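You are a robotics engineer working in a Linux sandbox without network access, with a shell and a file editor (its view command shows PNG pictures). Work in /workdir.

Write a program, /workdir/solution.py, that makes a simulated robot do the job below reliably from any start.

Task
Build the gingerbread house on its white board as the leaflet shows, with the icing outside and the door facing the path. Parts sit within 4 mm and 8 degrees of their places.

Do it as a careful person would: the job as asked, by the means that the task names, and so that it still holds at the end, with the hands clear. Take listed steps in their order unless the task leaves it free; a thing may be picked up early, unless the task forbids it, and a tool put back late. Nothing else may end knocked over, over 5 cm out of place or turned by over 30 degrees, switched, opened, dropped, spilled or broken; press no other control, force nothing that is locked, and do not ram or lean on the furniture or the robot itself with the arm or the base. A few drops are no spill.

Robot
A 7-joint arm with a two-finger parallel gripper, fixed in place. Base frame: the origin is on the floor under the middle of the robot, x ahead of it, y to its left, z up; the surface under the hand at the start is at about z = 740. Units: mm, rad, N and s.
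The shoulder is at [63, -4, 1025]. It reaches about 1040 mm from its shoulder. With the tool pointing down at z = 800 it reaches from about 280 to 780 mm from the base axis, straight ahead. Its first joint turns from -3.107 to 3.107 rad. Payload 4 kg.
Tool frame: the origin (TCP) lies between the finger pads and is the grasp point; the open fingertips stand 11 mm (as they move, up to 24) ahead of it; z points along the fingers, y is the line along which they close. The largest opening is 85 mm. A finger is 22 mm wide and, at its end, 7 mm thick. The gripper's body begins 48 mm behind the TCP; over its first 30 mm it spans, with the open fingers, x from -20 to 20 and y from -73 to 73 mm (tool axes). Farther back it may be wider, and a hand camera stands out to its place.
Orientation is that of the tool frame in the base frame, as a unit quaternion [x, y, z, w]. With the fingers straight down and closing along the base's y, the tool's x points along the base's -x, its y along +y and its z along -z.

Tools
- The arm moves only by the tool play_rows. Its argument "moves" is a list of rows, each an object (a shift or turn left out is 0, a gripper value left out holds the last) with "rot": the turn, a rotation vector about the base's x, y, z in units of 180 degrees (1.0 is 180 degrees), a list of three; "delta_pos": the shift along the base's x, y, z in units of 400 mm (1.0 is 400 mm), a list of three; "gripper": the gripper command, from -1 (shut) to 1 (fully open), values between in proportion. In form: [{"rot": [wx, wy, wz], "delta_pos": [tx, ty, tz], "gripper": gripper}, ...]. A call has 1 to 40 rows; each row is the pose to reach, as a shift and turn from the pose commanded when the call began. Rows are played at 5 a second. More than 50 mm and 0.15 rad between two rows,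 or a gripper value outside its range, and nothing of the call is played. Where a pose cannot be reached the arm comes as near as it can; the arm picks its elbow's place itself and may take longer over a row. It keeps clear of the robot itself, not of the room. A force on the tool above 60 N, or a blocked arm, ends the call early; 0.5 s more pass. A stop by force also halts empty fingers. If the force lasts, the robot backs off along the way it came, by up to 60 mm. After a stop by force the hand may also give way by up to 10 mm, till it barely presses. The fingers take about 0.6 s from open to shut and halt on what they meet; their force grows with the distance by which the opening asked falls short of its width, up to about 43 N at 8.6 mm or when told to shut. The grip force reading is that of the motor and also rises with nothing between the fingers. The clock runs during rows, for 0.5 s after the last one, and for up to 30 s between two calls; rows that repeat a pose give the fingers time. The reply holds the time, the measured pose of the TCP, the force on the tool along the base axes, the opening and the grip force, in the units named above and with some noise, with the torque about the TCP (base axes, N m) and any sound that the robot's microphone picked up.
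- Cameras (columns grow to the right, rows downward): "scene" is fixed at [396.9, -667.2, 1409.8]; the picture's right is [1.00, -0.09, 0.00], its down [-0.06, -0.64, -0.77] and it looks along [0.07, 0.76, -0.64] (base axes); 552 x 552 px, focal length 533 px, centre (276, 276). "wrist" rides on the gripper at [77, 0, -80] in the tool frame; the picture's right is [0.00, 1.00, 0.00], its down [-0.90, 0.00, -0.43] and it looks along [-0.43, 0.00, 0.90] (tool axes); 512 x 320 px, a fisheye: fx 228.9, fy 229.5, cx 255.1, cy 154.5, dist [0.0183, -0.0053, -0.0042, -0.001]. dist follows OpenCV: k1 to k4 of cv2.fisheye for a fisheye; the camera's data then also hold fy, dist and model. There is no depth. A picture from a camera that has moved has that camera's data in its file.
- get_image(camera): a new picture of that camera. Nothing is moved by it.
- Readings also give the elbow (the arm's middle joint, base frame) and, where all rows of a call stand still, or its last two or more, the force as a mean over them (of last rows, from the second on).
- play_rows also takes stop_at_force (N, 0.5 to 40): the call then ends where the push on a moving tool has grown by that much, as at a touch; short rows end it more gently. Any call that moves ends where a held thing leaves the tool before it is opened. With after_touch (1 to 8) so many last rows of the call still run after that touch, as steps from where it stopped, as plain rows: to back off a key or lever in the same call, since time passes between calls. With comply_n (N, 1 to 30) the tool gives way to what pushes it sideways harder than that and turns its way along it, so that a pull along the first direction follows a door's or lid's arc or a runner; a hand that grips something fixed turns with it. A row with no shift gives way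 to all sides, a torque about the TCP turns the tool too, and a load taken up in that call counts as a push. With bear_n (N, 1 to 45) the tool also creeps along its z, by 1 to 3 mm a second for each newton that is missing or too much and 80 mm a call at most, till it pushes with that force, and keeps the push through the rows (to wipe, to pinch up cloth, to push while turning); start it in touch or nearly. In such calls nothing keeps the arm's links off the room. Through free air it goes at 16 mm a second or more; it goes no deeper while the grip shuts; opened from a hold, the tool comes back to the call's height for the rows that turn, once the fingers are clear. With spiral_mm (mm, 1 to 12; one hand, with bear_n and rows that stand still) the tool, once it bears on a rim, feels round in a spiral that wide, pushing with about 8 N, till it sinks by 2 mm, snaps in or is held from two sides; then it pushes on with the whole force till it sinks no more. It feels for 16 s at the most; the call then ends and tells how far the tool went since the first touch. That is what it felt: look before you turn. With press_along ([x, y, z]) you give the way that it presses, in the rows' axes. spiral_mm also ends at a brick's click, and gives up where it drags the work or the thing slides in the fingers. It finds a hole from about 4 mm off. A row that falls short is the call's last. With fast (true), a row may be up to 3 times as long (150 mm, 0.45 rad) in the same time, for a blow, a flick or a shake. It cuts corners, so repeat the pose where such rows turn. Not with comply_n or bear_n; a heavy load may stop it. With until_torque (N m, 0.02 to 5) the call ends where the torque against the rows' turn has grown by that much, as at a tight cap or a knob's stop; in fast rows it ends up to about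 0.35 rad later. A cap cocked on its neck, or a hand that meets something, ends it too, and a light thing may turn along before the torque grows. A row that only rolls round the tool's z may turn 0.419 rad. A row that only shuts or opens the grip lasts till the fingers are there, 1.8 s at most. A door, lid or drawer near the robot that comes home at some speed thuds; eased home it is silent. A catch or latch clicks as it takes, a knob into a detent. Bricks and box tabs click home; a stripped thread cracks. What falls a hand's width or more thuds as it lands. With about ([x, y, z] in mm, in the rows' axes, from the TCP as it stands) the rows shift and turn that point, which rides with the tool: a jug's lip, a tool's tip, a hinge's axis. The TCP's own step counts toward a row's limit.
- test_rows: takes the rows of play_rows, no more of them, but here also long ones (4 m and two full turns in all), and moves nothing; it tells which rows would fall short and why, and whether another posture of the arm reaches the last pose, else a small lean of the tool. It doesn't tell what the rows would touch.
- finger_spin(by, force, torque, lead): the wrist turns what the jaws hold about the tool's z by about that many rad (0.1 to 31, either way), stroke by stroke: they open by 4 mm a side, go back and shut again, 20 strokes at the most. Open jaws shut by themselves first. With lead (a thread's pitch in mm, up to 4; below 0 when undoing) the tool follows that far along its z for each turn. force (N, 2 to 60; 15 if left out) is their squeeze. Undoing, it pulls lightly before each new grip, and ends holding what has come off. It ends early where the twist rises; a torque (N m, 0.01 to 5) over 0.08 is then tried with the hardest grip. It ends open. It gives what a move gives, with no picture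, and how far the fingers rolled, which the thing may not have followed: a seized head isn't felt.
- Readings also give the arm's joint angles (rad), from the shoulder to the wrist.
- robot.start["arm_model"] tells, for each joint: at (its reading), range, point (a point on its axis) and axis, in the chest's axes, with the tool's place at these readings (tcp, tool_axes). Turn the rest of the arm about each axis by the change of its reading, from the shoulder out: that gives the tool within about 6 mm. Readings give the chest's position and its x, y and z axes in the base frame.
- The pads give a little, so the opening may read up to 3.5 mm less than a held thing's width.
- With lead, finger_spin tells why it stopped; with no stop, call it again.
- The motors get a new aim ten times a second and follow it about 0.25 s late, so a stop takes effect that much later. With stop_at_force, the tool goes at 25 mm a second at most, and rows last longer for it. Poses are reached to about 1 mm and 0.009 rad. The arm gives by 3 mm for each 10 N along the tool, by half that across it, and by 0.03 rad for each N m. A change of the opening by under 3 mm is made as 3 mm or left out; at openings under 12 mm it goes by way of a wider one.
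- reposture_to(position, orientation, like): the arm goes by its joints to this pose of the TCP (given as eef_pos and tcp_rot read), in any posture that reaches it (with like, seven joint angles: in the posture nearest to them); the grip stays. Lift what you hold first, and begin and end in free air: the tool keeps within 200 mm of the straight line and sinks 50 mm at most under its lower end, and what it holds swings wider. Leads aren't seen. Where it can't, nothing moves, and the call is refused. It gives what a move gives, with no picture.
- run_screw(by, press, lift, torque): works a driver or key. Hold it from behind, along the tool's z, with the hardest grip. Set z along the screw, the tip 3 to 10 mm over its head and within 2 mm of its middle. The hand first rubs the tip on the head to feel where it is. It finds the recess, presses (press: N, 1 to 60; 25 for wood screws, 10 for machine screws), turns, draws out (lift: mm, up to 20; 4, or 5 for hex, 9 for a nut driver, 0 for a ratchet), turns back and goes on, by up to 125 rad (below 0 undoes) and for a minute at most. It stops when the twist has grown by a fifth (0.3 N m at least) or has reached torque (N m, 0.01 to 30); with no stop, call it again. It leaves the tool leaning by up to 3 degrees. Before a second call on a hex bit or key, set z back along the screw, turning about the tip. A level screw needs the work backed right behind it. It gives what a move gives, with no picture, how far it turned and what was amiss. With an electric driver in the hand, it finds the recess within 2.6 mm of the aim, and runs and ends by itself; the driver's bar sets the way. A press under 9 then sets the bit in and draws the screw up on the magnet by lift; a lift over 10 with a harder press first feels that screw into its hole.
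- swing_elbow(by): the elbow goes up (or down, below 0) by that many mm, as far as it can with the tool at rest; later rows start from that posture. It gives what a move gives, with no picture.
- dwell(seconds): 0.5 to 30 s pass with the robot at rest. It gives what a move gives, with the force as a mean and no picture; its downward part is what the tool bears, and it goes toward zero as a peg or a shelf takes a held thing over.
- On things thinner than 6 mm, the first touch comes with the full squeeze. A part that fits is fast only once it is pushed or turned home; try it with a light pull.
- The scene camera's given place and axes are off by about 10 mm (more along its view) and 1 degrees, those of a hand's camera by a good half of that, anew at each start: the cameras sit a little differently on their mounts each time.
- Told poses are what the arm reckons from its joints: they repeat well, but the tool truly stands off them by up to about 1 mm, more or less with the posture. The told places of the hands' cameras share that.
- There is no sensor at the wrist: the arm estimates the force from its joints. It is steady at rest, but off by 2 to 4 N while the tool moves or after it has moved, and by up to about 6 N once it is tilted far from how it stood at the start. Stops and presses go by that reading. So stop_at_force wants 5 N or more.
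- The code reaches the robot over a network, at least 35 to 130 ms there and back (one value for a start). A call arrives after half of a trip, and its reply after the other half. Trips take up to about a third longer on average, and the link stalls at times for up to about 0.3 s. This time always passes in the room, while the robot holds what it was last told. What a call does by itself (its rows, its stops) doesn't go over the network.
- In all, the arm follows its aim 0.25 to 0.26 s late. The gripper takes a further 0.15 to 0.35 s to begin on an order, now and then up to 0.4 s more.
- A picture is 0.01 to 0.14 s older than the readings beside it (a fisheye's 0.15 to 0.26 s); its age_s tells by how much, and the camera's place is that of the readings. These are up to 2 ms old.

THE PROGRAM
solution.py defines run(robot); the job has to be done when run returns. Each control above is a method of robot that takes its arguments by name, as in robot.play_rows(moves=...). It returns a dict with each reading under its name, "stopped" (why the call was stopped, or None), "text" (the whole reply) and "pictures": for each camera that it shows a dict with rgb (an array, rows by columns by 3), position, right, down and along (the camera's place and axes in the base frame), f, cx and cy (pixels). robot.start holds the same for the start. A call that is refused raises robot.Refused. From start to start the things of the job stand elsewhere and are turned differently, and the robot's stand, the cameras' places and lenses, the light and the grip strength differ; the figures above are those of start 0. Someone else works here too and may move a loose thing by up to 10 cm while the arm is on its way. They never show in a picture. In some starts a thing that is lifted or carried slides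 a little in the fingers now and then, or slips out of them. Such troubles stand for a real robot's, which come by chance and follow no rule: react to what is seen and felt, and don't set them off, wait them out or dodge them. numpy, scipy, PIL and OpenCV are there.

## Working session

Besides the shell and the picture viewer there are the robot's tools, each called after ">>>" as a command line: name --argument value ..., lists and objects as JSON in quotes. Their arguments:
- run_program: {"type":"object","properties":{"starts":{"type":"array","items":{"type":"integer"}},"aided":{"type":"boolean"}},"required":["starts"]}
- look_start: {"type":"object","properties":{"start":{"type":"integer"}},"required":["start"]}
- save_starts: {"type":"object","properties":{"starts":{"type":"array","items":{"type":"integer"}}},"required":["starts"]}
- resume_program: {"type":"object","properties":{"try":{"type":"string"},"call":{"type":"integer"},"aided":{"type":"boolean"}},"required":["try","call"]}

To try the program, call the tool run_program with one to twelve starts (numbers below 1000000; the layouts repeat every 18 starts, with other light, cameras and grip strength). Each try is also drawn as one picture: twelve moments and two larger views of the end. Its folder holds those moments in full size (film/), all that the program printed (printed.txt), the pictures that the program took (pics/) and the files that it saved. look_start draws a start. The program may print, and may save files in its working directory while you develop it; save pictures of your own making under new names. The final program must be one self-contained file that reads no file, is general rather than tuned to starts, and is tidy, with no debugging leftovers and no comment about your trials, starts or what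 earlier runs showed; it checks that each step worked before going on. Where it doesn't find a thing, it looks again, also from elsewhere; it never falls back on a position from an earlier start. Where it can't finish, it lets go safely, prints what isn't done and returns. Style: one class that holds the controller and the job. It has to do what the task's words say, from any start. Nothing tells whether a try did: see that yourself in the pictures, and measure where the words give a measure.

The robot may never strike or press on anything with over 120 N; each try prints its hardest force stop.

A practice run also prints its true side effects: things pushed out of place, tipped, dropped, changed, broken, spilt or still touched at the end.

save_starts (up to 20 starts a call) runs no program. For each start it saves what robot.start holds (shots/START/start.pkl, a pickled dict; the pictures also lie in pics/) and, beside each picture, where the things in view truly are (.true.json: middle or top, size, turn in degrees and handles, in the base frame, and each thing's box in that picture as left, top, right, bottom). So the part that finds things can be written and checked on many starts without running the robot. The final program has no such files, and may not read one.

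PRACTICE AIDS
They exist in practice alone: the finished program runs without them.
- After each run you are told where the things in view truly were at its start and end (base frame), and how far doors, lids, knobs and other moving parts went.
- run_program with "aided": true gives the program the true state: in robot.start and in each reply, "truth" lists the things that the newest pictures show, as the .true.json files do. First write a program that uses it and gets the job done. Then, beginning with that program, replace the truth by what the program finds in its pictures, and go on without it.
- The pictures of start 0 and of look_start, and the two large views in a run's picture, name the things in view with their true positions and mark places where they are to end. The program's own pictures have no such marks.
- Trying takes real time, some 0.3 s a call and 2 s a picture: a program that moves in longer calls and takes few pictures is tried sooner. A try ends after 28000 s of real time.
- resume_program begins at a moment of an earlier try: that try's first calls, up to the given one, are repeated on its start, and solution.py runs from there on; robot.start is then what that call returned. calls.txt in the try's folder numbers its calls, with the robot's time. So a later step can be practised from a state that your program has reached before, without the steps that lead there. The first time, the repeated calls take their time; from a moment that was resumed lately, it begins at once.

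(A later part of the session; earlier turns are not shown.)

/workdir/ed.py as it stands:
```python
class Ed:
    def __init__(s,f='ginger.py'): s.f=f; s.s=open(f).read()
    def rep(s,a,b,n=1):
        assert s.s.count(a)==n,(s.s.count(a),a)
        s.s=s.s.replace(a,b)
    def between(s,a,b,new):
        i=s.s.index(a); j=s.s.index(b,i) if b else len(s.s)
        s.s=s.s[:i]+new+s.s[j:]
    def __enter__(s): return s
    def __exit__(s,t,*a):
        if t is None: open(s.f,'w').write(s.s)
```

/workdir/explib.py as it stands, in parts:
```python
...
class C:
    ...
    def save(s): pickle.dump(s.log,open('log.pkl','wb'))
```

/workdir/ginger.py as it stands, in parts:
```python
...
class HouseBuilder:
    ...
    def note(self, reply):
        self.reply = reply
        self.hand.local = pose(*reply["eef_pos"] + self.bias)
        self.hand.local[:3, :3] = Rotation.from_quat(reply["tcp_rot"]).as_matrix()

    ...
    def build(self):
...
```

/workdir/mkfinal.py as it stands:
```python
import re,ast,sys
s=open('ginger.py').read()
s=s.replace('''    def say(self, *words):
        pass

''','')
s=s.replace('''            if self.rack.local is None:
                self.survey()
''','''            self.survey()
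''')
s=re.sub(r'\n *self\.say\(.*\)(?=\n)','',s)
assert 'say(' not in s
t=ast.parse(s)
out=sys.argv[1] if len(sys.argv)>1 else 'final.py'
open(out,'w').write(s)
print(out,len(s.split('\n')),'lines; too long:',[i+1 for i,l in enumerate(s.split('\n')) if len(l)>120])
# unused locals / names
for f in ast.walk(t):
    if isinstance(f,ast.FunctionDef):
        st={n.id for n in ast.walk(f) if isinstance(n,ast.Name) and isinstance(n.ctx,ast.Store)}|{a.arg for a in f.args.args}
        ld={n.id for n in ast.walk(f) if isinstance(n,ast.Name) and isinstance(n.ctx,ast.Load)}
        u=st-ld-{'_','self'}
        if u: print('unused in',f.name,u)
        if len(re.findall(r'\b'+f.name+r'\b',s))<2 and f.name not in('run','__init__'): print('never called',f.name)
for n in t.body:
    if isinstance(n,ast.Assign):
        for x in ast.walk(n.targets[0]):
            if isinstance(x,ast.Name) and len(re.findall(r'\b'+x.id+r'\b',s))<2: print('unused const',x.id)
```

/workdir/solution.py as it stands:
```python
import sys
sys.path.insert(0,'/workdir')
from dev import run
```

View /workdir/v/a.png

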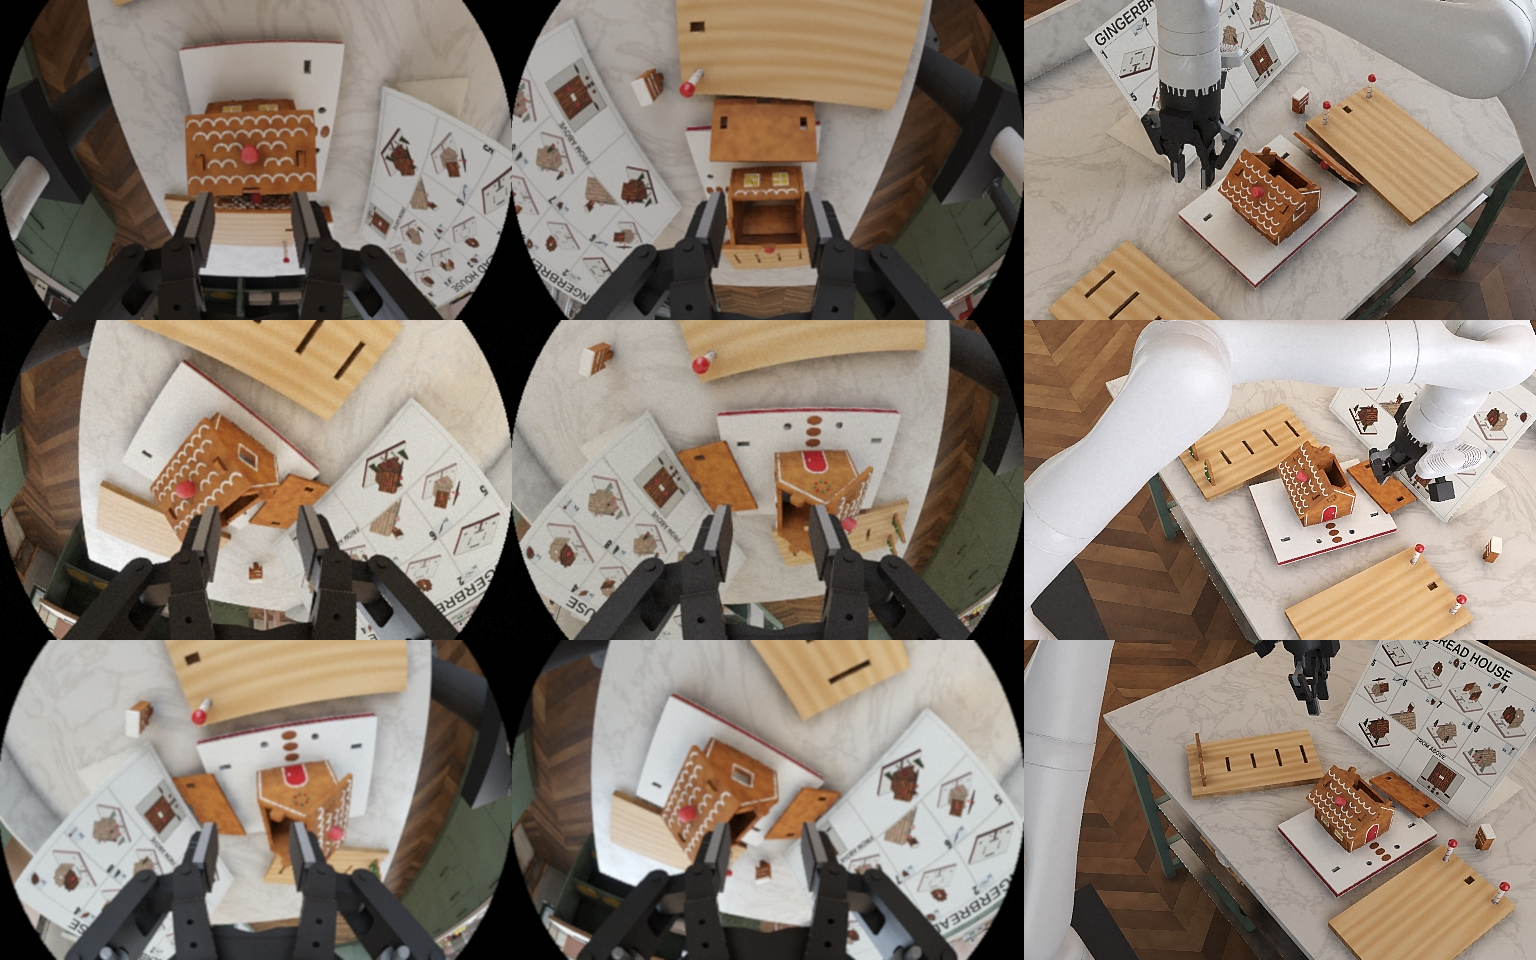

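```bash
cd /workdir; sed -n '/lay_flat/,$p' runs/045_start3/dev.txt | awk '/guess/{ if ($3+$4>1.24) print; next}{print}' | cut -c1-170 | head -44; sed -n '/def track/,/def side_view/p' ginger.py; sed -n '/def spread/,/def support/p' ginger.py
```

```text
   lay_flat roof 10.00 [ 635.69  -40.55  779.56 -125.53   -0.28   -0.96] [612.78 -15.45 827.62 154.47  -0.28  -0.96] [ 513.34 -284.57  812.9  -135.      0.   -180.  ]
#94 c204 t=378 pinch_up wrist real=735 q=[ 0.1  0.8 -0.2  1.2  0.6  1.3 -0.5]
   side 0.83 [10.21 -2.18  6.06 -0.39  0.33  0.8 ]
   track roof 0.48 0.77 [ 1.53 -0.35 -1.04  0.02  0.57 -2.27]
#96 c207 t=384 rummage wrist real=741 q=[-0.5  0.9 -0.1  0.8 -0.2  1.6 -1.2]
#97 c210 t=397 rummage wrist real=750 q=[ 0.1  0.9 -0.6  0.9  0.6  1.6  1. ]
   track board 0.90 0.79 [-0.5   0.08 -0.29 -0.12  0.35  0.03]
   track rack 0.00 0.00 [ 0.   -0.   -0.15 -0.01 -0.    0.  ]
   track tray 0.94 0.55 [ 2.42 -0.36 -0.5   0.01 -0.06  0.41]
   side 0.88 [ 7.47 -0.38  5.19 -0.28  0.49  0.75]
   guess roof 0.64 0.66 -2.20 [635.94 -45.82 777.22 127.43  -0.18 179.2 ]
   iced roof [635.94 -45.82 777.22 127.43  -0.18 179.2 ] 24.85
   iced roof [ 635.94  -45.82  777.22 -127.43    0.18   -0.8 ] 35.65
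   tumbled roof None 1.30 0.64
#99 c213 t=430 rummage wrist real=850 q=[ 0.3  0.9 -0.5  0.9  0.6  1.7  0.9]
#100 c216 t=442 rummage wrist real=858 q=[-0.3  0.8 -0.1  0.9 -0.1  1.6 -1.1]
   track board 0.85 0.52 [ 0.77 -0.31  0.4   0.07 -0.31 -0.27]
   track rack 0.90 0.60 [-0.86  0.22 -0.39 -0.01  0.01  0.03]
   track tray 0.63 0.87 [-0.95  1.01  1.3  -0.01 -0.01  0.26]
   side 0.89 [ 6.35 -0.79  4.16 -0.3   0.52  0.69]
   guess roof 0.60 0.66 -3.38 [ 635.11  -45.67  785.86 -135.74   -1.33   -1.85]
   guess roof 0.60 0.65 -3.57 [ 635.1   -45.8   785.96 -135.92   -0.88   -1.49]
   guess roof 0.60 0.65 -3.54 [ 635.12  -45.81  785.98 -135.94   -0.87   -1.48]
   iced roof [ 635.11  -45.67  785.86 -135.74   -1.33   -1.85] 34.74
   iced roof [635.11 -45.67 785.86 135.74   1.33 178.15] 21.16
   tumbled roof None 1.25 0.60
#102 c219 t=476 rummage wrist real=972 q=[-0.8  0.8  0.   1.  -0.3  1.5 -1.3]
#103 c222 t=488 rummage wrist real=980 q=[-0.5  0.9 -0.5  0.9  0.4  1.4  0.9]
   track board 0.83 0.48 [-1.97 -0.02  0.16  0.13  0.06 -0.07]
   track rack 0.00 0.00 [-0.    0.    0.04 -0.   -0.01  0.  ]
   track tray 0.62 0.83 [-0.03 -0.44  0.33  0.08  0.04 -0.22]
   side 0.88 [10.68 -4.28  2.18 -0.45  0.33  0.79]
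   iced roof [ 648.89  -72.86  800.94 -120.63   19.93   28.57] -26.64
   iced roof [ 648.89  -72.86  800.94  120.63  -19.93 -151.43] -27.95
   tumbled roof None 0.95 0.33
#105 c225 t=524 rummage wrist real=1059 q=[ 0.8  0.9 -0.6  0.7  0.7  1.7  1.1]
#106 c228 t=538 rummage wrist real=1068 q=[ 0.2  0.9 -0.3  0.7 -0.   1.6 -1.4]
   track board 0.94 0.78 [ 2.52  0.34 -0.7  -0.04 -0.07  0.37]
   track rack 0.89 0.69 [ 0.02 -0.48 -0.05  0.04  0.06  0.  ]
   track tray 0.00 0.00 [ 0.   -0.   -0.45 -0.08 -0.02  0.  ]
   side 0.88 [ 5.67  0.7   4.59 -0.25  0.56  0.64]
   iced roof [ 394.26  543.79  767.11 -163.19   -3.97  -86.07] -7.23
   iced roof [394.26 543.79 767.11 163.19   3.97  93.93] -12.22
   tumbled roof None 0.93 0.38
    def track(self, picture, thing, side=()):
        """Refines the pose of a loose thing and its parts; if the picture doesn't show it there, says so."""
        family = self.family(thing)
        before = [(kin.local, kin.anchor) for kin in family]
        if thing.name not in KINDS:
            thing.local = levelled(thing.local, (thing.local[2, 3] + TABLE + thing.height) / 2)
        share = self.fit([picture, *side], [(thing, self.spread(thing))], (8, 4, 2))[0]
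        for part in family[1:] if share > 0.3 else []:
            anchor, upsets = part.anchor, [part.seat @ upset for upset in part.upsets]
            if self.misplaced(part) or self.support([picture], part, upsets) < 0.35:
                self.review([picture], part)
            if part.anchor is not anchor:
                share = self.fit([picture], [(thing, self.spread(thing))], (4, 2))[0]
        likeness = max(self.likeness(view, thing) for view in (picture, *side))
        self.say("track", thing, share, likeness, offset(before[0][0], thing.local))
        if (share > 0.5 or likeness > 0.93) and (likeness > 0.35 or share > 0.85) and share + likeness > 1.05:
            return True
        for kin, poses in zip(family, before):
            kin.local, kin.anchor = poses
        return False

    def side_view(self):
    def spread(self, thing):
        """How far a loose thing may be from where it is thought to be: it gets moved along what it rests on."""
        if thing.tumbled:
            up = np.abs(thing.local[2, :3])
            return np.r_[0.5 + 6 * np.sqrt(1.001 - up ** 2), 0.2 + 5 * up]
        return SPREADS.get(thing.name, [8, 8, 1, 0.1, 0.1, 5])

    def support(self, pictures, part, others):
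```

```bash
cd /workdir; for f in runs/0{3[0-9],4[0-9]}_*/dev.txt; do grep -B1 "tumbled .* None" $f | grep -v "^--" | paste - - | awk -v f=$f '{print f, $0}' ; done 2>/dev/null | sed 's/runs\///; s/\/dev.txt//; s/  */ /g' | cut -c1-170; grep -h "track \(roof\|wall\|.* gable\|tree\|stick\)" runs/0{3[0-9],4[0-9]}_*/dev.txt | sed 's/\(window\|door\) //' | awk '$3<0.56{print $2,$3,$4}' | sort | tr '\n' ';'
```

```text
034_start0 guess roof 0.34 0.64 -9.58 [ 469.68 32.08 825.47 95.24 -32.84 -153.44]	 tumbled roof None []
034_start1 guess roof 0.28 0.61 -12.34 [524.31 16.45 766.39 55.44 2.07 0.51]	 tumbled roof None []
034_start3 guess roof 0.48 0.80 -29.16 [ 624.29 -69.55 752.99 -125.03 2.01 -7.69]	 tumbled roof None []
034_start3 guess roof 0.26 0.41 -9.98 [604.38 -19.68 797.32 108.73 16.8 7.92]	 tumbled roof None []
034_start3 guess roof 0.31 0.73 0.36 [ 645.67 -67.47 803.62 132.1 -24.69 -147.1 ]	 tumbled roof None []
034_start3 guess roof 0.15 0.22 -25.83 [718.78 378.43 749.35 10.2 23.61 144.18]	 tumbled roof None []
034_start5 guess roof 0.29 0.68 40.00 [ 463.65 211.62 851.26 -134.32 -14.68 -58.49]	 tumbled roof None []
034_start5 guess roof 0.28 0.70 -21.26 [473.92 70.15 767.3 -94.43 -3.81 119.51]	 tumbled roof None []
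034_start5 guess roof 0.18 0.23 -26.62 [ 541.26 -44.92 754.72 -151.55 12.42 -116.15]	 tumbled roof None []
034_start5 guess roof 0.26 0.37 -49.39 [698.35 411.34 734.69 45.67 -10.84 156.18]	 tumbled roof None []
034_start7 guess roof 0.15 0.42 -3.26 [440.16 86.93 806.67 47.52 -1.71 -17.24]	 tumbled roof None []
034_start7 guess roof 0.32 0.39 10.72 [474.27 53.94 827.33 -92. 9.72 -12.95]	 tumbled roof None []
034_start7 guess roof 0.23 0.43 -72.67 [707.01 -78.74 737.57 74.88 -27.82 138.66]	 tumbled roof None []
034_start7 guess roof 0.24 0.35 -23.94 [420.94 397.03 737.99 12.8 -10.14 102.53]	 tumbled roof None []
034_start8 guess roof 0.14 0.35 3.76 [467.72 64.67 819.48 -38.15 -6.45 41.54]	 tumbled roof None []
034_start8 guess roof 0.52 0.79 -3.46 [ 592.85 102.97 817.76 -178.61 32.68 -97.4 ]	 tumbled roof None []
034_start8 guess roof 0.25 0.50 -7.94 [ 752.92 -132.82 782.14 -132.21 -2.07 -116.22]	 tumbled roof None []
034_start8 guess roof 0.18 0.18 -6.08 [643.18 427.59 830.28 68.45 58.09 -42.37]	 tumbled roof None []
045_start3 iced roof [ 635.94 -45.82 777.22 -127.43 0.18 -0.8 ] 35.65	 tumbled roof None 1.30 0.64
045_start3 iced roof [635.11 -45.67 785.86 135.74 1.33 178.15] 21.16	 tumbled roof None 1.25 0.60
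045_start3 iced roof [ 648.89 -72.86 800.94 120.63 -19.93 -151.43] -27.95	 tumbled roof None 0.95 0.33
045_start3 iced roof [394.26 543.79 767.11 163.19 3.97 93.93] -12.22	 tumbled roof None 0.93 0.38
045_start89 iced roof [581. -34.19 778.3 129.7 0.38 162.73] 17.20	 tumbled roof None 1.39 0.67
roof 0.09 0.21;roof 0.11 0.21;roof 0.17 0.37;roof 0.26 0.65;roof 0.29 0.37;roof 0.29 0.50;roof 0.29 0.64;roof 0.30 0.52;roof 0.30 0.57;roof 0.31 0.62;roof 0.32 0.59;roof 0.33 0.57;roof 0.34 0.59;roof 0.37 0.58;roof 0.40 0.63;roof 0.41 0.62;roof 0.48 0.77;roof 0.51 0.77;roof 0.54 0.67;
```

```bash
cd /workdir; python - <<'EOF'
from ed import Ed
with Ed() as e:
    e.rep('''        if (share > 0.5 or likeness > 0.93) and (likeness > 0.35 or share > 0.85) and share + likeness > 1.05:
''','''        outlined = share > (0.44 if thing.tumbled else 0.5)
        if (outlined or likeness > 0.93) and (likeness > 0.35 or share > 0.85) and share + likeness > 1.05:
''')
EOF
echo '["045_start3", 94]' > resume.json; echo '{"until":"roof"}' > sabotage.json
cat > hook.py <<'EOF'
b.note(robot.start)
for r in b.roofs: r.tumbled = r.parent is None
b.build()
EOF
sed -n 203,205p runs/045_start3/calls.txt
```

```text
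203 378.0 s play_rows
204 378.1 s get_image
205 378.2 s get_image
```

>>> resume_program --try "045_start3" --call 204

```text
start 3: the program ran to its end; ended at 590 s after 68 calls; force stops 0; side effects: none; picture: runs/046_start3/film.png
truly, at the start (base frame, mm): slotted house board middle [647.0, 104.0, 750.0], turned 93.0 degrees; gingerbread window gable middle [719.0, 418.0, 807.0], turned -83.0 degrees; gingerbread door gable middle [659.0, 411.0, 807.0], turned -83.0 degrees; gingerbread wall middle [600.0, 403.0, 783.0], turned -83.0 degrees; gingerbread roof middle [627.0, -164.0, 768.0], turned -95.0 degrees; gingerbread fir tree middle [475.0, 430.0, 784.0], turned -83.0 degrees; peppermint stick middle [717.0, -111.0, 781.0], turned -95.0 degrees; gingerbread wall middle [540.0, 395.0, 783.0], turned -83.0 degrees; gingerbread roof middle [476.0, -152.0, 768.0], turned 150.0 degrees; gingerbread fir tree middle [486.0, 346.0, 784.0], turned -83.0 degrees; peppermint stick middle [707.0, -231.0, 781.0], turned -95.0 degrees; gingerbread chimney middle [784.0, -106.0, 767.0], turned -81.0 degrees; roof rack middle [587.0, -161.0, 748.0], turned -95.0 degrees
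truly, at the end (base frame, mm): slotted house board middle [647.0, 104.0, 750.0], turned 93.0 degrees; gingerbread window gable middle [576.0, 101.0, 811.0], turned -87.0 degrees; gingerbread door gable middle [682.0, 106.0, 811.0], turned 93.0 degrees; gingerbread wall middle [632.0, 51.0, 787.0], turned 3.0 degrees; gingerbread roof middle [631.0, 61.0, 851.0], turned 3.0 degrees; gingerbread fir tree middle [475.0, 430.0, 784.0], turned -83.0 degrees; peppermint stick middle [717.0, -111.0, 781.0], turned -95.0 degrees; gingerbread wall middle [627.0, 154.0, 787.0], turned -178.0 degrees; gingerbread roof middle [628.0, 146.0, 851.0], turned -177.0 degrees; gingerbread fir tree middle [486.0, 346.0, 784.0], turned -83.0 degrees; peppermint stick middle [707.0, -231.0, 781.0], turned -95.0 degrees; gingerbread chimney middle [784.0, -106.0, 767.0], turned -81.0 degrees; roof rack middle [587.0, -161.0, 748.0], turned -95.0 degrees; leaflet middle [959.0, 0.0, 873.0], turned -77.0 degrees
Stopped: enough. Not done: tree, tree, chimney, stick, stick.
```

```bash
cd /workdir; grep -v "guess\|choose\|side\|iced\|^#" runs/046_start3/dev.txt | cut -c1-190 | head -40
```

```text
   lay_flat roof 10.00 [ 635.69  -40.55  779.56 -125.53   -0.28   -0.96] [612.78 -15.45 827.62 154.47  -0.28  -0.96] [ 513.34 -284.57  812.9  -135.      0.   -180.  ]
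   track roof 0.44 0.67 [ 5.57 -4.56 -1.48  0.01  1.44 -8.31]
   track board 0.91 0.78 [-0.43 -0.04 -0.11 -0.12  0.36  0.04]
   track rack 0.00 0.00 [ 0.   -0.   -0.15 -0.01 -0.    0.  ]
   track tray 0.93 0.49 [ 2.29  0.06 -0.2   0.01 -0.05  0.44]
   tumbled roof [ 635.97  -42.8   781.37 -129.2     0.46   -1.2 ] 1.47 0.68
   lay_flat roof 30.00 [ 635.97  -42.8   781.37 -129.2     0.46   -1.2 ] [586.4  -19.44 825.37 170.8    0.46  -1.2 ] [ 571.08 -278.6   797.18 -123.      0.   -180.  ]
   track roof 0.53 0.73 [-1.54 -2.34 -2.56 -0.61 -1.65  1.43]
   pinched 9.50 [0.1 0.4 4. ]
   lifted 6.80 [ 2.   1.6 -2.7]
   track board 0.92 0.51 [ 1.81 -0.56 -0.15  0.08 -0.27  0.71]
   track rack 0.00 0.00 [ 0.   -0.   -0.15 -0.01 -0.    0.  ]
   track tray 0.81 0.93 [ 3.24 -2.03  2.62  0.05 -0.03 -0.45]
   tumbled roof [ 521.   -318.69  739.87   -0.51   -0.09  176.48] 1.88 0.94
   carry roof 4.65 [ -0.  -0.  33. 180.   0. -90.] [632.7   69.59 842.42  40.01  -0.07   3.36]
   track roof 0.96 0.94 [ 0.38  0.26  0.08  0.01 -0.2  -0.06]
   track roof 0.97 0.92 [ 0.15  0.1   0.29  0.19  0.17 -0.02]
   track roof 0.95 0.89 [-0.04 -0.08  0.1   0.23  0.09  0.01]
   gripped roof 18.50 9.70 [-0.22 -0.84 -2.   -0.19  0.08  0.39]
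   track board 0.83 0.51 [-1.19  0.75  0.2  -0.02 -0.01 -0.88]
   track board 0.89 0.62 [-0.22 -0.17  0.29  0.05 -0.01  0.08]
   track board 0.89 0.60 [-0.15 -0.18 -0.15 -0.08  0.03 -0.04]
   entry roof [ 0.94  0.12 15.55 -0.07 -0.03  0.1 ]
   sunk roof [-0.19  0.08 -0.87 -0.12 -0.12  0.05] [ 2.2 -0.5  3. ]
   track board 0.81 0.72 [ 0.07  0.35 -0.21 -0.05  0.03 -0.12]
   present roof 0.85 0.91 [-0.03 -0.04 -0.01  0.07  0.07 -0.05]
Stopped: enough.
Not done: tree, tree, chimney, stick, stick.
```

```bash
cd /workdir; python - <<'EOF'
from ed import Ed
with Ed() as e:
    e.rep("outlined = share > (0.44 if thing.tumbled else 0.5)","outlined = share > 0.5 or (thing.tumbled and share + likeness > 1.2)")
EOF
rm -f hook.py sabotage.json; cp ginger.py old/ginger_v13.py; python mkfinal.py && cp final.py solution.py && cp final.py old/solution_047.py && python -c "import solution" && grep -n "open(\|pickle\|json\|import " solution.py
```

```text
final.py 1618 lines; too long: []
2:import contextlib
3:import functools
4:import itertools
5:from types import SimpleNamespace
7:import cv2
8:import numpy as np
9:from scipy.ndimage import gaussian_filter1d
10:from scipy.spatial import ConvexHull
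11:from scipy.spatial.transform import Rotation
```

>>> run_program --starts '[98,99,100,101,102,103,104,105,106,107,108,109]'

```text
start 98: the program ran to its end; ended at 593 s after 364 calls; force stops 0; side effects: none; picture: runs/047_start98/film.png
truly, at the start (base frame, mm): slotted house board middle [617.0, 65.0, 750.0], turned 82.0 degrees; gingerbread window gable middle [727.0, 317.0, 807.0], turned -101.0 degrees; gingerbread door gable middle [668.0, 328.0, 807.0], turned -101.0 degrees; gingerbread wall middle [609.0, 340.0, 783.0], turned -101.0 degrees; gingerbread roof middle [679.0, -262.0, 768.0], turned -82.0 degrees; gingerbread fir tree middle [499.0, 404.0, 784.0], turned -101.0 degrees; peppermint stick middle [755.0, -191.0, 781.0], turned -82.0 degrees; gingerbread wall middle [550.0, 351.0, 783.0], turned -101.0 degrees; gingerbread roof middle [535.0, -261.0, 768.0], turned -28.0 degrees; gingerbread fir tree middle [484.0, 321.0, 784.0], turned -101.0 degrees; peppermint stick middle [771.0, -310.0, 781.0], turned -82.0 degrees; gingerbread chimney middle [775.0, -76.0, 767.0], turned 118.0 degrees; wall rack middle [609.0, 340.0, 748.0], turned -101.0 degrees
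truly, at the end (base frame, mm): slotted house board middle [617.0, 65.0, 750.0], turned 82.0 degrees; gingerbread window gable middle [546.0, 75.0, 811.0], turned -98.0 degrees; gingerbread door gable middle [652.0, 59.0, 811.0], turned 82.0 degrees; gingerbread wall middle [591.0, 16.0, 787.0], turned -8.0 degrees; gingerbread roof middle [606.0, 109.0, 851.0], turned 172.0 degrees; gingerbread fir tree middle [686.0, 155.0, 788.0], turned 82.0 degrees; peppermint stick middle [691.0, 18.0, 785.0], turned 143.0 degrees; gingerbread wall middle [606.0, 119.0, 787.0], turned 172.0 degrees; gingerbread roof middle [593.0, 25.0, 851.0], turned -8.0 degrees; gingerbread fir tree middle [657.0, -41.0, 788.0], turned 82.0 degrees; peppermint stick middle [701.0, 88.0, 785.0], turned 22.0 degrees; gingerbread chimney middle [599.0, 67.0, 882.0], turned 82.0 degrees; leaflet middle [957.0, 73.0, 873.0], turned -86.0 degrees; wall rack middle [610.0, 339.0, 748.0], turned -101.0 degrees; roof rack middle [639.0, -268.0, 748.0], turned -82.0 degrees
The house is built.

start 99: the program ran to its end; ended at 548 s after 362 calls; force stops 0; side effects: none; picture: runs/047_start99/film.png
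truly, at the start (base frame, mm): slotted house board middle [659.0, 48.0, 750.0], turned -13.0 degrees; gingerbread window gable middle [731.0, 280.0, 807.0], turned -90.0 degrees; gingerbread door gable middle [671.0, 280.0, 807.0], turned -90.0 degrees; gingerbread wall middle [611.0, 280.0, 783.0], turned -90.0 degrees; gingerbread roof middle [653.0, -213.0, 768.0], turned -93.0 degrees; gingerbread fir tree middle [491.0, 323.0, 784.0], turned -90.0 degrees; peppermint stick middle [741.0, -157.0, 781.0], turned -93.0 degrees; gingerbread wall middle [551.0, 281.0, 783.0], turned -90.0 degrees; gingerbread roof middle [510.0, -240.0, 768.0], turned 86.0 degrees; gingerbread fir tree middle [491.0, 239.0, 784.0], turned -90.0 degrees; peppermint stick middle [735.0, -277.0, 781.0], turned -93.0 degrees; gingerbread chimney middle [885.0, -223.0, 767.0], turned -138.0 degrees; wall rack middle [611.0, 280.0, 748.0], turned -90.0 degrees; roof rack middle [614.0, -211.0, 748.0], turned -93.0 degrees
truly, at the end (base frame, mm): slotted house board middle [659.0, 48.0, 750.0], turned -13.0 degrees; gingerbread window gable middle [674.0, 118.0, 811.0], turned 167.0 degrees; gingerbread door gable middle [651.0, 14.0, 811.0], turned -13.0 degrees; gingerbread roof middle [621.0, 76.0, 851.0], turned -103.0 degrees; gingerbread wall middle [613.0, 77.0, 787.0], turned -103.0 degrees; gingerbread roof middle [704.0, 57.0, 851.0], turned 77.0 degrees; gingerbread fir tree middle [551.0, 16.0, 788.0], turned -12.0 degrees; peppermint stick middle [606.0, -22.0, 785.0], turned -12.0 degrees; gingerbread chimney middle [663.0, 66.0, 882.0], turned -13.0 degrees; wall rack middle [611.0, 280.0, 748.0], turned -90.0 degrees; leaflet middle [956.0, 96.0, 873.0], turned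 -89.0 degrees
The house is built.

start 100: the program ran to its end; ended at 531 s after 351 calls; force stops 0; side effects: none; picture: runs/047_start100/film.png
truly, at the start (base frame, mm): slotted house board middle [534.0, 77.0, 750.0], turned -5.0 degrees; gingerbread window gable middle [674.0, 384.0, 807.0], turned -101.0 degrees; gingerbread door gable middle [615.0, 396.0, 807.0], turned -101.0 degrees; gingerbread wall middle [556.0, 407.0, 783.0], turned -101.0 degrees; gingerbread roof middle [594.0, -193.0, 768.0], turned -91.0 degrees; gingerbread fir tree middle [447.0, 472.0, 784.0], turned -101.0 degrees; peppermint stick middle [680.0, -134.0, 781.0], turned -91.0 degrees; gingerbread wall middle [498.0, 419.0, 783.0], turned -101.0 degrees; gingerbread roof middle [444.0, -196.0, 768.0], turned -26.0 degrees; gingerbread fir tree middle [430.0, 390.0, 784.0], turned -101.0 degrees; peppermint stick middle [678.0, -254.0, 781.0], turned -91.0 degrees; gingerbread chimney middle [749.0, -77.0, 767.0], turned -95.0 degrees; roof rack middle [554.0, -192.0, 748.0], turned -91.0 degrees
truly, at the end (base frame, mm): slotted house board middle [534.0, 77.0, 750.0], turned -5.0 degrees; gingerbread window gable middle [540.0, 148.0, 811.0], turned 175.0 degrees; gingerbread door gable middle [532.0, 42.0, 811.0], turned -5.0 degrees; gingerbread wall middle [484.0, 99.0, 787.0], turned -94.0 degrees; gingerbread roof middle [494.0, 99.0, 851.0], turned -95.0 degrees; gingerbread fir tree middle [628.0, 14.0, 788.0], turned -4.0 degrees; peppermint stick middle [564.0, -6.0, 785.0], turned -65.0 degrees; gingerbread roof middle [578.0, 92.0, 851.0], turned 85.0 degrees; gingerbread fir tree middle [431.0, 30.0, 788.0], turned -4.0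 degrees; peppermint stick middle [492.0, 0.0, 785.0], turned -64.0 degrees; gingerbread chimney middle [537.0, 96.0, 882.0], turned -5.0 degrees; roof rack middle [554.0, -192.0, 748.0], turned -91.0 degrees
The house is built.

start 101: the program ran to its end; ended at 556 s after 361 calls; force stops 0; side effects: none; picture: runs/047_start101/film.png
truly, at the start (base frame, mm): slotted house board middle [509.0, 105.0, 750.0], turned 105.0 degrees; gingerbread window gable middle [633.0, 403.0, 807.0], turned -95.0 degrees; gingerbread door gable middle [573.0, 408.0, 807.0], turned -95.0 degrees; gingerbread wall middle [513.0, 413.0, 783.0], turned -95.0 degrees; gingerbread roof middle [523.0, -257.0, 768.0], turned -81.0 degrees; gingerbread fir tree middle [398.0, 466.0, 784.0], turned -95.0 degrees; peppermint stick middle [612.0, -122.0, 781.0], turned -83.0 degrees; gingerbread wall middle [454.0, 419.0, 783.0], turned -95.0 degrees; gingerbread roof middle [391.0, -254.0, 768.0], turned -55.0 degrees; gingerbread fir tree middle [390.0, 382.0, 784.0], turned -95.0 degrees; peppermint stick middle [628.0, -241.0, 781.0], turned -83.0 degrees; gingerbread chimney middle [702.0, -145.0, 767.0], turned 5.0 degrees; roof rack middle [496.0, -197.0, 748.0], turned -83.0 degrees
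truly, at the end (base frame, mm): slotted house board middle [509.0, 105.0, 750.0], turned 105.0 degrees; gingerbread window gable middle [440.0, 86.0, 811.0], turned -75.0 degrees; gingerbread door gable middle [543.0, 114.0, 811.0], turned 105.0 degrees; gingerbread roof middle [481.0, 141.0, 851.0], turned -165.0 degrees; gingerbread fir tree middle [537.0, 215.0, 788.0], turned 105.0 degrees; peppermint stick middle [577.0, 160.0, 785.0], turned -45.0 degrees; gingerbread wall middle [478.0, 150.0, 787.0], turned -165.0 degrees; gingerbread roof middle [503.0, 59.0, 851.0], turned 15.0 degrees; gingerbread fir tree middle [587.0, 23.0, 788.0], turned 106.0 degrees; peppermint stick middle [595.0, 91.0, 785.0], turned -45.0 degrees; gingerbread chimney middle [493.0, 100.0, 882.0], turned 105.0 degrees; leaflet middle [829.0, 201.0, 873.0], turned -95.0 degrees; wall rack middle [513.0, 413.0, 748.0], turned -95.0 degrees; roof rack middle [496.0, -197.0, 748.0], turned -83.0 degrees
The house is built.

start 102: the program ran to its end; ended at 615 s after 396 calls; force stops 0; side effects: none; picture: runs/047_start102/film.png
truly, at the start (base frame, mm): slotted house board middle [682.0, 125.0, 750.0], turned 166.0 degrees; gingerbread window gable middle [703.0, 445.0, 807.0], turned -84.0 degrees; gingerbread door gable middle [644.0, 438.0, 807.0], turned -84.0 degrees; gingerbread wall middle [584.0, 432.0, 783.0], turned -84.0 degrees; gingerbread roof middle [663.0, -124.0, 768.0], turned -87.0 degrees; gingerbread fir tree middle [460.0, 460.0, 784.0], turned -84.0 degrees; peppermint stick middle [745.0, -60.0, 781.0], turned -87.0 degrees; gingerbread wall middle [524.0, 425.0, 783.0], turned -84.0 degrees; gingerbread roof middle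 [538.0, -131.0, 768.0], turned -87.0 degrees; gingerbread fir tree middle [469.0, 377.0, 784.0], turned -84.0 degrees; peppermint stick middle [751.0, -180.0, 781.0], turned -87.0 degrees; gingerbread chimney middle [832.0, -93.0, 767.0], turned 15.0 degrees
truly, at the end (base frame, mm): slotted house board middle [682.0, 125.0, 750.0], turned 166.0 degrees; gingerbread window gable middle [666.0, 55.0, 811.0], turned -14.0 degrees; gingerbread door gable middle [691.0, 159.0, 811.0], turned 166.0 degrees; gingerbread roof middle [637.0, 117.0, 851.0], turned -104.0 degrees; gingerbread fir tree middle [791.0, 154.0, 788.0], turned 167.0 degrees; peppermint stick middle [736.0, 194.0, 785.0], turned -73.0 degrees; gingerbread wall middle [627.0, 119.0, 787.0], turned -104.0 degrees; gingerbread roof middle [719.0, 97.0, 851.0], turned 76.0 degrees; gingerbread fir tree middle [599.0, 201.0, 788.0], turned 167.0 degrees; peppermint stick middle [666.0, 211.0, 785.0], turned -133.0 degrees; gingerbread chimney middle [679.0, 107.0, 882.0], turned -14.0 degrees; wall rack middle [552.0, 414.0, 748.0], turned -102.0 degrees; leaflet middle [949.0, 190.0, 873.0], turned -91.0 degrees
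The house is built.

start 103: the program ran to its end; ended at 544 s after 351 calls; force stops 0; side effects: none; picture: runs/047_start103/film.png
truly, at the start (base frame, mm): slotted house board middle [586.0, 123.0, 750.0], turned -9.0 degrees; gingerbread window gable middle [594.0, 368.0, 807.0], turned -88.0 degrees; gingerbread door gable middle [534.0, 366.0, 807.0], turned -88.0 degrees; gingerbread wall middle [474.0, 364.0, 783.0], turned -88.0 degrees; gingerbread roof middle [561.0, -144.0, 768.0], turned -98.0 degrees; gingerbread fir tree middle [353.0, 402.0, 784.0], turned -88.0 degrees; peppermint stick middle [653.0, -95.0, 781.0], turned -98.0 degrees; gingerbread wall middle [414.0, 362.0, 783.0], turned -88.0 degrees; gingerbread roof middle [420.0, -112.0, 768.0], turned 6.0 degrees; gingerbread fir tree middle [356.0, 318.0, 784.0], turned -88.0 degrees; peppermint stick middle [637.0, -214.0, 781.0], turned -98.0 degrees; gingerbread chimney middle [766.0, -171.0, 767.0], turned 125.0 degrees; roof rack middle [521.0, -139.0, 748.0], turned -98.0 degrees; leaflet middle [854.0, 109.0, 873.0], turned -92.0 degrees
truly, at the end (base frame, mm): slotted house board middle [586.0, 123.0, 750.0], turned -9.0 degrees; gingerbread window gable middle [597.0, 193.0, 811.0], turned 171.0 degrees; gingerbread door gable middle [581.0, 88.0, 811.0], turned -9.0 degrees; gingerbread roof middle [547.0, 148.0, 851.0], turned -99.0 degrees; gingerbread fir tree middle [674.0, 52.0, 788.0], turned -9.0 degrees; peppermint stick middle [608.0, 38.0, 785.0], turned -69.0 degrees; gingerbread wall middle [538.0, 149.0, 787.0], turned -99.0 degrees; gingerbread roof middle [631.0, 134.0, 851.0], turned 81.0 degrees; gingerbread fir tree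 middle [480.0, 84.0, 788.0], turned -9.0 degrees; peppermint stick middle [538.0, 50.0, 785.0], turned -70.0 degrees; gingerbread chimney middle [589.0, 141.0, 882.0], turned 171.0 degrees; roof rack middle [521.0, -139.0, 748.0], turned -98.0 degrees; leaflet middle [854.0, 109.0, 873.0], turned -92.0 degrees
The house is built.

start 104: the program ran to its end; ended at 585 s after 357 calls; force stops 0; side effects: none; picture: runs/047_start104/film.png
truly, at the start (base frame, mm): slotted house board middle [532.0, -1.0, 750.0], turned 87.0 degrees; gingerbread window gable middle [658.0, 320.0, 807.0], turned -78.0 degrees; gingerbread door gable middle [599.0, 307.0, 807.0], turned -78.0 degrees; gingerbread wall middle [540.0, 294.0, 783.0], turned -78.0 degrees; gingerbread roof middle [581.0, -307.0, 768.0], turned -78.0 degrees; gingerbread fir tree middle [414.0, 309.0, 784.0], turned -78.0 degrees; peppermint stick middle [651.0, -231.0, 781.0], turned -78.0 degrees; gingerbread wall middle [482.0, 281.0, 783.0], turned -78.0 degrees; gingerbread roof middle [443.0, -339.0, 768.0], turned -166.0 degrees; gingerbread fir tree middle [432.0, 227.0, 784.0], turned -78.0 degrees; peppermint stick middle [677.0, -348.0, 781.0], turned -78.0 degrees; gingerbread chimney middle [693.0, -148.0, 767.0], turned -53.0 degrees; wall rack middle [540.0, 294.0, 748.0], turned -78.0 degrees
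truly, at the end (base frame, mm): slotted house board middle [532.0, -1.0, 750.0], turned 87.0 degrees; gingerbread window gable middle [462.0, 2.0, 811.0], turned -93.0 degrees; gingerbread door gable middle [568.0, -3.0, 811.0], turned 87.0 degrees; gingerbread wall middle [512.0, -52.0, 787.0], turned -3.0 degrees; gingerbread roof middle [513.0, -43.0, 851.0], turned -3.0 degrees; gingerbread fir tree middle [593.0, 95.0, 788.0], turned 87.0 degrees; peppermint stick middle [611.0, -41.0, 785.0], turned -63.0 degrees; gingerbread roof middle [518.0, 42.0, 851.0], turned 177.0 degrees; gingerbread fir tree middle [582.0, -103.0, 788.0], turned 87.0 degrees; peppermint stick middle [614.0, 30.0, 785.0], turned 87.0 degrees; gingerbread chimney middle [515.0, -1.0, 882.0], turned -93.0 degrees; leaflet middle [867.0, -15.0, 873.0], turned -98.0 degrees; roof rack middle [542.0, -316.0, 748.0], turned -78.0 degrees; wall rack middle [541.0, 294.0, 748.0], turned -78.0 degrees
The house is built.

start 105: the program ran to its end; ended at 668 s after 396 calls; force stops 0; side effects: none; picture: runs/047_start105/film.png
truly, at the start (base frame, mm): slotted house board middle [654.0, -10.0, 750.0], turned -3.0 degrees; gingerbread window gable middle [714.0, 239.0, 807.0], turned -117.0 degrees; gingerbread door gable middle [661.0, 266.0, 807.0], turned -117.0 degrees; gingerbread wall middle [607.0, 292.0, 783.0], turned -117.0 degrees; gingerbread roof middle [655.0, -230.0, 768.0], turned -91.0 degrees; gingerbread fir tree middle [519.0, 384.0, 784.0], turned -117.0 degrees; peppermint stick middle [741.0, -172.0, 781.0], turned -91.0 degrees; gingerbread wall middle [553.0, 319.0, 783.0], turned -117.0 degrees; gingerbread roof middle [498.0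, -293.0, 768.0], turned 55.0 degrees; gingerbread fir tree middle [481.0, 309.0, 784.0], turned -117.0 degrees; peppermint stick middle [738.0, -292.0, 781.0], turned -91.0 degrees; gingerbread chimney middle [833.0, -188.0, 767.0], turned 59.0 degrees; wall rack middle [607.0, 292.0, 748.0], turned -117.0 degrees
truly, at the end (base frame, mm): slotted house board middle [654.0, -10.0, 750.0], turned -3.0 degrees; gingerbread window gable middle [658.0, 61.0, 811.0], turned 177.0 degrees; gingerbread door gable middle [652.0, -45.0, 811.0], turned -3.0 degrees; gingerbread wall middle [604.0, 11.0, 787.0], turned -94.0 degrees; gingerbread roof middle [613.0, 10.0, 851.0], turned -93.0 degrees; gingerbread fir tree middle [749.0, -71.0, 788.0], turned -3.0 degrees; peppermint stick middle [614.0, -88.0, 785.0], turned 160.0 degrees; gingerbread roof middle [697.0, 5.0, 851.0], turned 87.0 degrees; gingerbread fir tree middle [553.0, -59.0, 788.0], turned -3.0 degrees; peppermint stick middle [686.0, -91.0, 785.0], turned 16.0 degrees; gingerbread chimney middle [655.0, 8.0, 882.0], turned -3.0 degrees; roof rack middle [615.0, -229.0, 748.0], turned -91.0 degrees; wall rack middle [607.0, 292.0, 748.0], turned -117.0 degrees
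The house is built.

start 106: the program ran to its end; ended at 619 s after 406 calls; force stops 0; side effects: none; picture: runs/047_start106/film.png
truly, at the start (base frame, mm): slotted house board middle [636.0, -6.0, 750.0], turned -165.0 degrees; gingerbread window gable middle [732.0, 344.0, 807.0], turned -80.0 degrees; gingerbread door gable middle [672.0, 334.0, 807.0], turned -80.0 degrees; gingerbread wall middle [613.0, 324.0, 783.0], turned -80.0 degrees; gingerbread roof middle [648.0, -261.0, 768.0], turned -79.0 degrees; gingerbread fir tree middle [488.0, 345.0, 784.0], turned -80.0 degrees; peppermint stick middle [721.0, -186.0, 781.0], turned -79.0 degrees; gingerbread wall middle [554.0, 314.0, 783.0], turned -80.0 degrees; gingerbread roof middle [526.0, -369.0, 768.0], turned -31.0 degrees; gingerbread fir tree middle [502.0, 262.0, 784.0], turned -80.0 degrees; peppermint stick middle [743.0, -304.0, 781.0], turned -79.0 degrees; gingerbread chimney middle [822.0, -210.0, 767.0], turned 117.0 degrees; wall rack middle [613.0, 324.0, 748.0], turned -80.0 degrees
truly, at the end (base frame, mm): slotted house board middle [636.0, -6.0, 750.0], turned -165.0 degrees; gingerbread window gable middle [654.0, -75.0, 811.0], turned 15.0 degrees; gingerbread door gable middle [627.0, 28.0, 811.0], turned -165.0 degrees; gingerbread wall middle [591.0, -37.0, 787.0], turned -75.0 degrees; gingerbread roof middle [600.0, -35.0, 851.0], turned -75.0 degrees; gingerbread fir tree middle [526.0, 22.0, 788.0], turned -165.0 degrees; peppermint stick middle [581.0, 62.0, 785.0], turned -45.0 degrees; gingerbread roof middle [681.0, -12.0, 851.0], turned 105.0 degrees; gingerbread chimney middle [641.0, -23.0, 882.0], turned -165.0 degrees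; roof rack middle [609.0, -269.0, 748.0], turned -79.0 degrees; leaflet middle [954.0, 41.0, 873.0], turned -92.0 degrees
The house is built.

start 107: the program ran to its end; ended at 391 s after 175 calls; force stops 0; side effects: none; picture: runs/047_start107/film.png
truly, at the start (base frame, mm): slotted house board middle [602.0, 110.0, 750.0], turned -107.0 degrees; gingerbread window gable middle [740.0, 375.0, 807.0], turned -90.0 degrees; gingerbread door gable middle [680.0, 375.0, 807.0], turned -90.0 degrees; gingerbread wall middle [620.0, 375.0, 783.0], turned -90.0 degrees; gingerbread roof middle [616.0, -282.0, 766.0], turned 76.0 degrees; gingerbread fir tree middle [500.0, 417.0, 784.0], turned -90.0 degrees; peppermint stick middle [705.0, -124.0, 781.0], turned -91.0 degrees; gingerbread wall middle [560.0, 375.0, 783.0], turned -90.0 degrees; gingerbread roof middle [463.0, -252.0, 768.0], turned -152.0 degrees; gingerbread fir tree middle [500.0, 333.0, 784.0], turned -90.0 degrees; peppermint stick middle [702.0, -244.0, 781.0], turned -91.0 degrees; gingerbread chimney middle [789.0, -42.0, 767.0], turned 155.0 degrees; roof rack middle [579.0, -180.0, 748.0], turned -91.0 degrees
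truly, at the end (base frame, mm): slotted house board middle [604.0, 100.0, 750.0], turned -109.0 degrees; gingerbread window gable middle [671.0, 77.0, 811.0], turned 72.0 degrees; gingerbread door gable middle [680.0, 375.0, 807.0], turned -90.0 degrees; gingerbread wall middle [599.0, 430.0, 759.0], turned 91.0 degrees; gingerbread roof middle [616.0, -282.0, 766.0], turned 76.0 degrees; gingerbread fir tree middle [500.0, 417.0, 784.0], turned -90.0 degrees; peppermint stick middle [705.0, -124.0, 781.0], turned -91.0 degrees; gingerbread wall middle [604.0, 46.0, 787.0], turned -19.0 degrees; gingerbread roof middle [463.0, -252.0, 768.0], turned -152.0 degrees; gingerbread fir tree middle [500.0, 333.0, 784.0], turned -90.0 degrees; peppermint stick middle [702.0, -244.0, 781.0], turned -91.0 degrees; gingerbread chimney middle [789.0, -42.0, 767.0], turned 155.0 degrees; leaflet middle [953.0, 116.0, 873.0], turned -89.0 degrees; roof rack middle [579.0, -180.0, 748.0], turned -91.0 degrees; wall rack middle [620.0, 375.0, 748.0], turned -90.0 degrees
Stopped: the arm can't take the wall to its place.
Not done: door gable, wall, tree, tree, roof, roof, chimney, stick, stick.

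start 108: the program ran to its end; ended at 548 s after 350 calls; force stops 0; side effects: none; picture: runs/047_start108/film.png
truly, at the start (base frame, mm): slotted house board middle [532.0, 155.0, 750.0], turned 55.0 degrees; gingerbread window gable middle [602.0, 445.0, 807.0], turned -86.0 degrees; gingerbread door gable middle [542.0, 442.0, 807.0], turned -86.0 degrees; gingerbread wall middle [482.0, 438.0, 783.0], turned -86.0 degrees; gingerbread roof middle [564.0, -139.0, 768.0], turned -77.0 degrees; gingerbread fir tree middle [360.0, 472.0, 784.0], turned -86.0 degrees; peppermint stick middle [634.0, -62.0, 781.0], turned -77.0 degrees; gingerbread wall middle [422.0, 434.0, 783.0], turned -86.0 degrees; gingerbread roof middle [426.0, -261.0, 768.0], turned -138.0 degrees; gingerbread fir tree middle [365.0, 388.0, 784.0], turned -86.0 degrees; peppermint stick middle [661.0, -179.0, 781.0], turned -77.0 degrees; gingerbread chimney middle [749.0, -99.0, 767.0], turned -90.0 degrees; roof rack middle [525.0, -148.0, 748.0], turned -77.0 degrees; leaflet middle [843.0, 197.0, 873.0], turned -80.0 degrees
truly, at the end (base frame, mm): slotted house board middle [532.0, 155.0, 750.0], turned 55.0 degrees; gingerbread window gable middle [473.0, 195.0, 811.0], turned -125.0 degrees; gingerbread door gable middle [561.0, 134.0, 811.0], turned 55.0 degrees; gingerbread roof middle [541.0, 199.0, 851.0], turned 145.0 degrees; gingerbread fir tree middle [520.0, 41.0, 788.0], turned 55.0 degrees; peppermint stick middle [577.0, 79.0, 785.0], turned -65.0 degrees; gingerbread roof middle [493.0, 130.0, 851.0], turned -35.0 degrees; gingerbread fir tree middle [634.0, 205.0, 788.0], turned 55.0 degrees; peppermint stick middle [618.0,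 138.0, 785.0], turned -34.0 degrees; gingerbread chimney middle [518.0, 166.0, 883.0], turned -125.0 degrees; leaflet middle [843.0, 197.0, 873.0], turned -80.0 degrees; roof rack middle [525.0, -148.0, 748.0], turned -77.0 degrees; wall rack middle [482.0, 438.0, 748.0], turned -86.0 degrees
The house is built.

start 109: the program ran to its end; ended at 562 s after 349 calls; force stops 0; side effects: none; picture: runs/047_start109/film.png
truly, at the start (base frame, mm): slotted house board middle [508.0, 170.0, 750.0], turned 103.0 degrees; gingerbread window gable middle [663.0, 454.0, 807.0], turned -84.0 degrees; gingerbread door gable middle [603.0, 448.0, 807.0], turned -84.0 degrees; gingerbread wall middle [544.0, 441.0, 783.0], turned -84.0 degrees; gingerbread roof middle [584.0, -200.0, 768.0], turned 86.0 degrees; gingerbread fir tree middle [420.0, 471.0, 784.0], turned -84.0 degrees; peppermint stick middle [669.0, -60.0, 781.0], turned -87.0 degrees; gingerbread wall middle [484.0, 435.0, 783.0], turned -84.0 degrees; gingerbread roof middle [439.0, -169.0, 768.0], turned -165.0 degrees; gingerbread fir tree middle [429.0, 387.0, 784.0], turned -84.0 degrees; peppermint stick middle [675.0, -180.0, 781.0], turned -87.0 degrees; gingerbread chimney middle [815.0, -86.0, 767.0], turned -42.0 degrees; roof rack middle [547.0, -127.0, 748.0], turned -87.0 degrees
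truly, at the end (base frame, mm): slotted house board middle [508.0, 170.0, 750.0], turned 103.0 degrees; gingerbread window gable middle [439.0, 153.0, 811.0], turned -77.0 degrees; gingerbread door gable middle [542.0, 178.0, 811.0], turned 103.0 degrees; gingerbread roof middle [501.0, 124.0, 851.0], turned 13.0 degrees; gingerbread fir tree middle [539.0, 279.0, 788.0], turned 103.0 degrees; peppermint stick middle [594.0, 153.0, 785.0], turned -77.0 degrees; gingerbread wall middle [479.0, 216.0, 787.0], turned -167.0 degrees; gingerbread roof middle [481.0, 207.0, 851.0], turned -167.0 degrees; gingerbread fir tree middle [584.0, 86.0, 788.0], turned 103.0 degrees; peppermint stick middle [578.0, 224.0, 785.0], turned -47.0 degrees; gingerbread chimney middle [490.0, 165.0, 882.0], turned -77.0 degrees; leaflet middle [891.0, 215.0, 873.0], turned -86.0 degrees; wall rack middle [544.0, 441.0, 748.0], turned -84.0 degrees; roof rack middle [547.0, -127.0, 748.0], turned -87.0 degrees
The house is built.
```

```bash
cd /workdir; cat > sh.py <<'EOF'
import sys,glob
from PIL import Image,ImageDraw
def sheet(files,out,cols,w=512):
    ims=[]
    for f in files:
        im=Image.open(f).convert('RGB')
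        if im.height>400: im=im.crop((20,90,532,410))
        im=im.resize((w,int(im.height*w/im.width))); ImageDraw.Draw(im).text((4,4),f.split('/')[1][4:]+' '+f.split('/')[-1],fill=(255,255,0)); ims.append(im)
    rows=[ims[i:i+cols] for i in range(0,len(ims),cols)]
    S=Image.new('RGB',(w*cols,sum(max(i.height for i in r) for r in rows))); y=0
    for r in rows:
        for k,i in enumerate(r): S.paste(i,(k*w,y))
        y+=max(i.height for i in r)
    S.save(out)
def pics(run,cam='wrist'): return sorted(glob.glob(f'runs/{run}/pics/*_{cam}.png'))
EOF
python -c "
from sh import *
p=pics('047_start107'); print([x[-13:-10] for x in p])
sheet(p[-24:],'v/a.png',4,400)
sheet(pics('047_start99')[-2:]+pics('047_start99','scene')[-1:]+pics('047_start106')[-2:]+pics('047_start106','scene')[-1:],'v/b.png',3)
"
```

```text
['000', '002', '005', '009', '013', '016', '019', '040', '043', '046', '048', '053', '056', '060', '068', '074', '076', '080', '082', '084', '088', '091', '095', '102', '107', '109', '112', '114', '117', '120', '124', '127', '130', '134', '139', '142', '146', '149', '151', '155', '158', '162', '169', '174', '177', '181', '187', '190', '192', '198']
```

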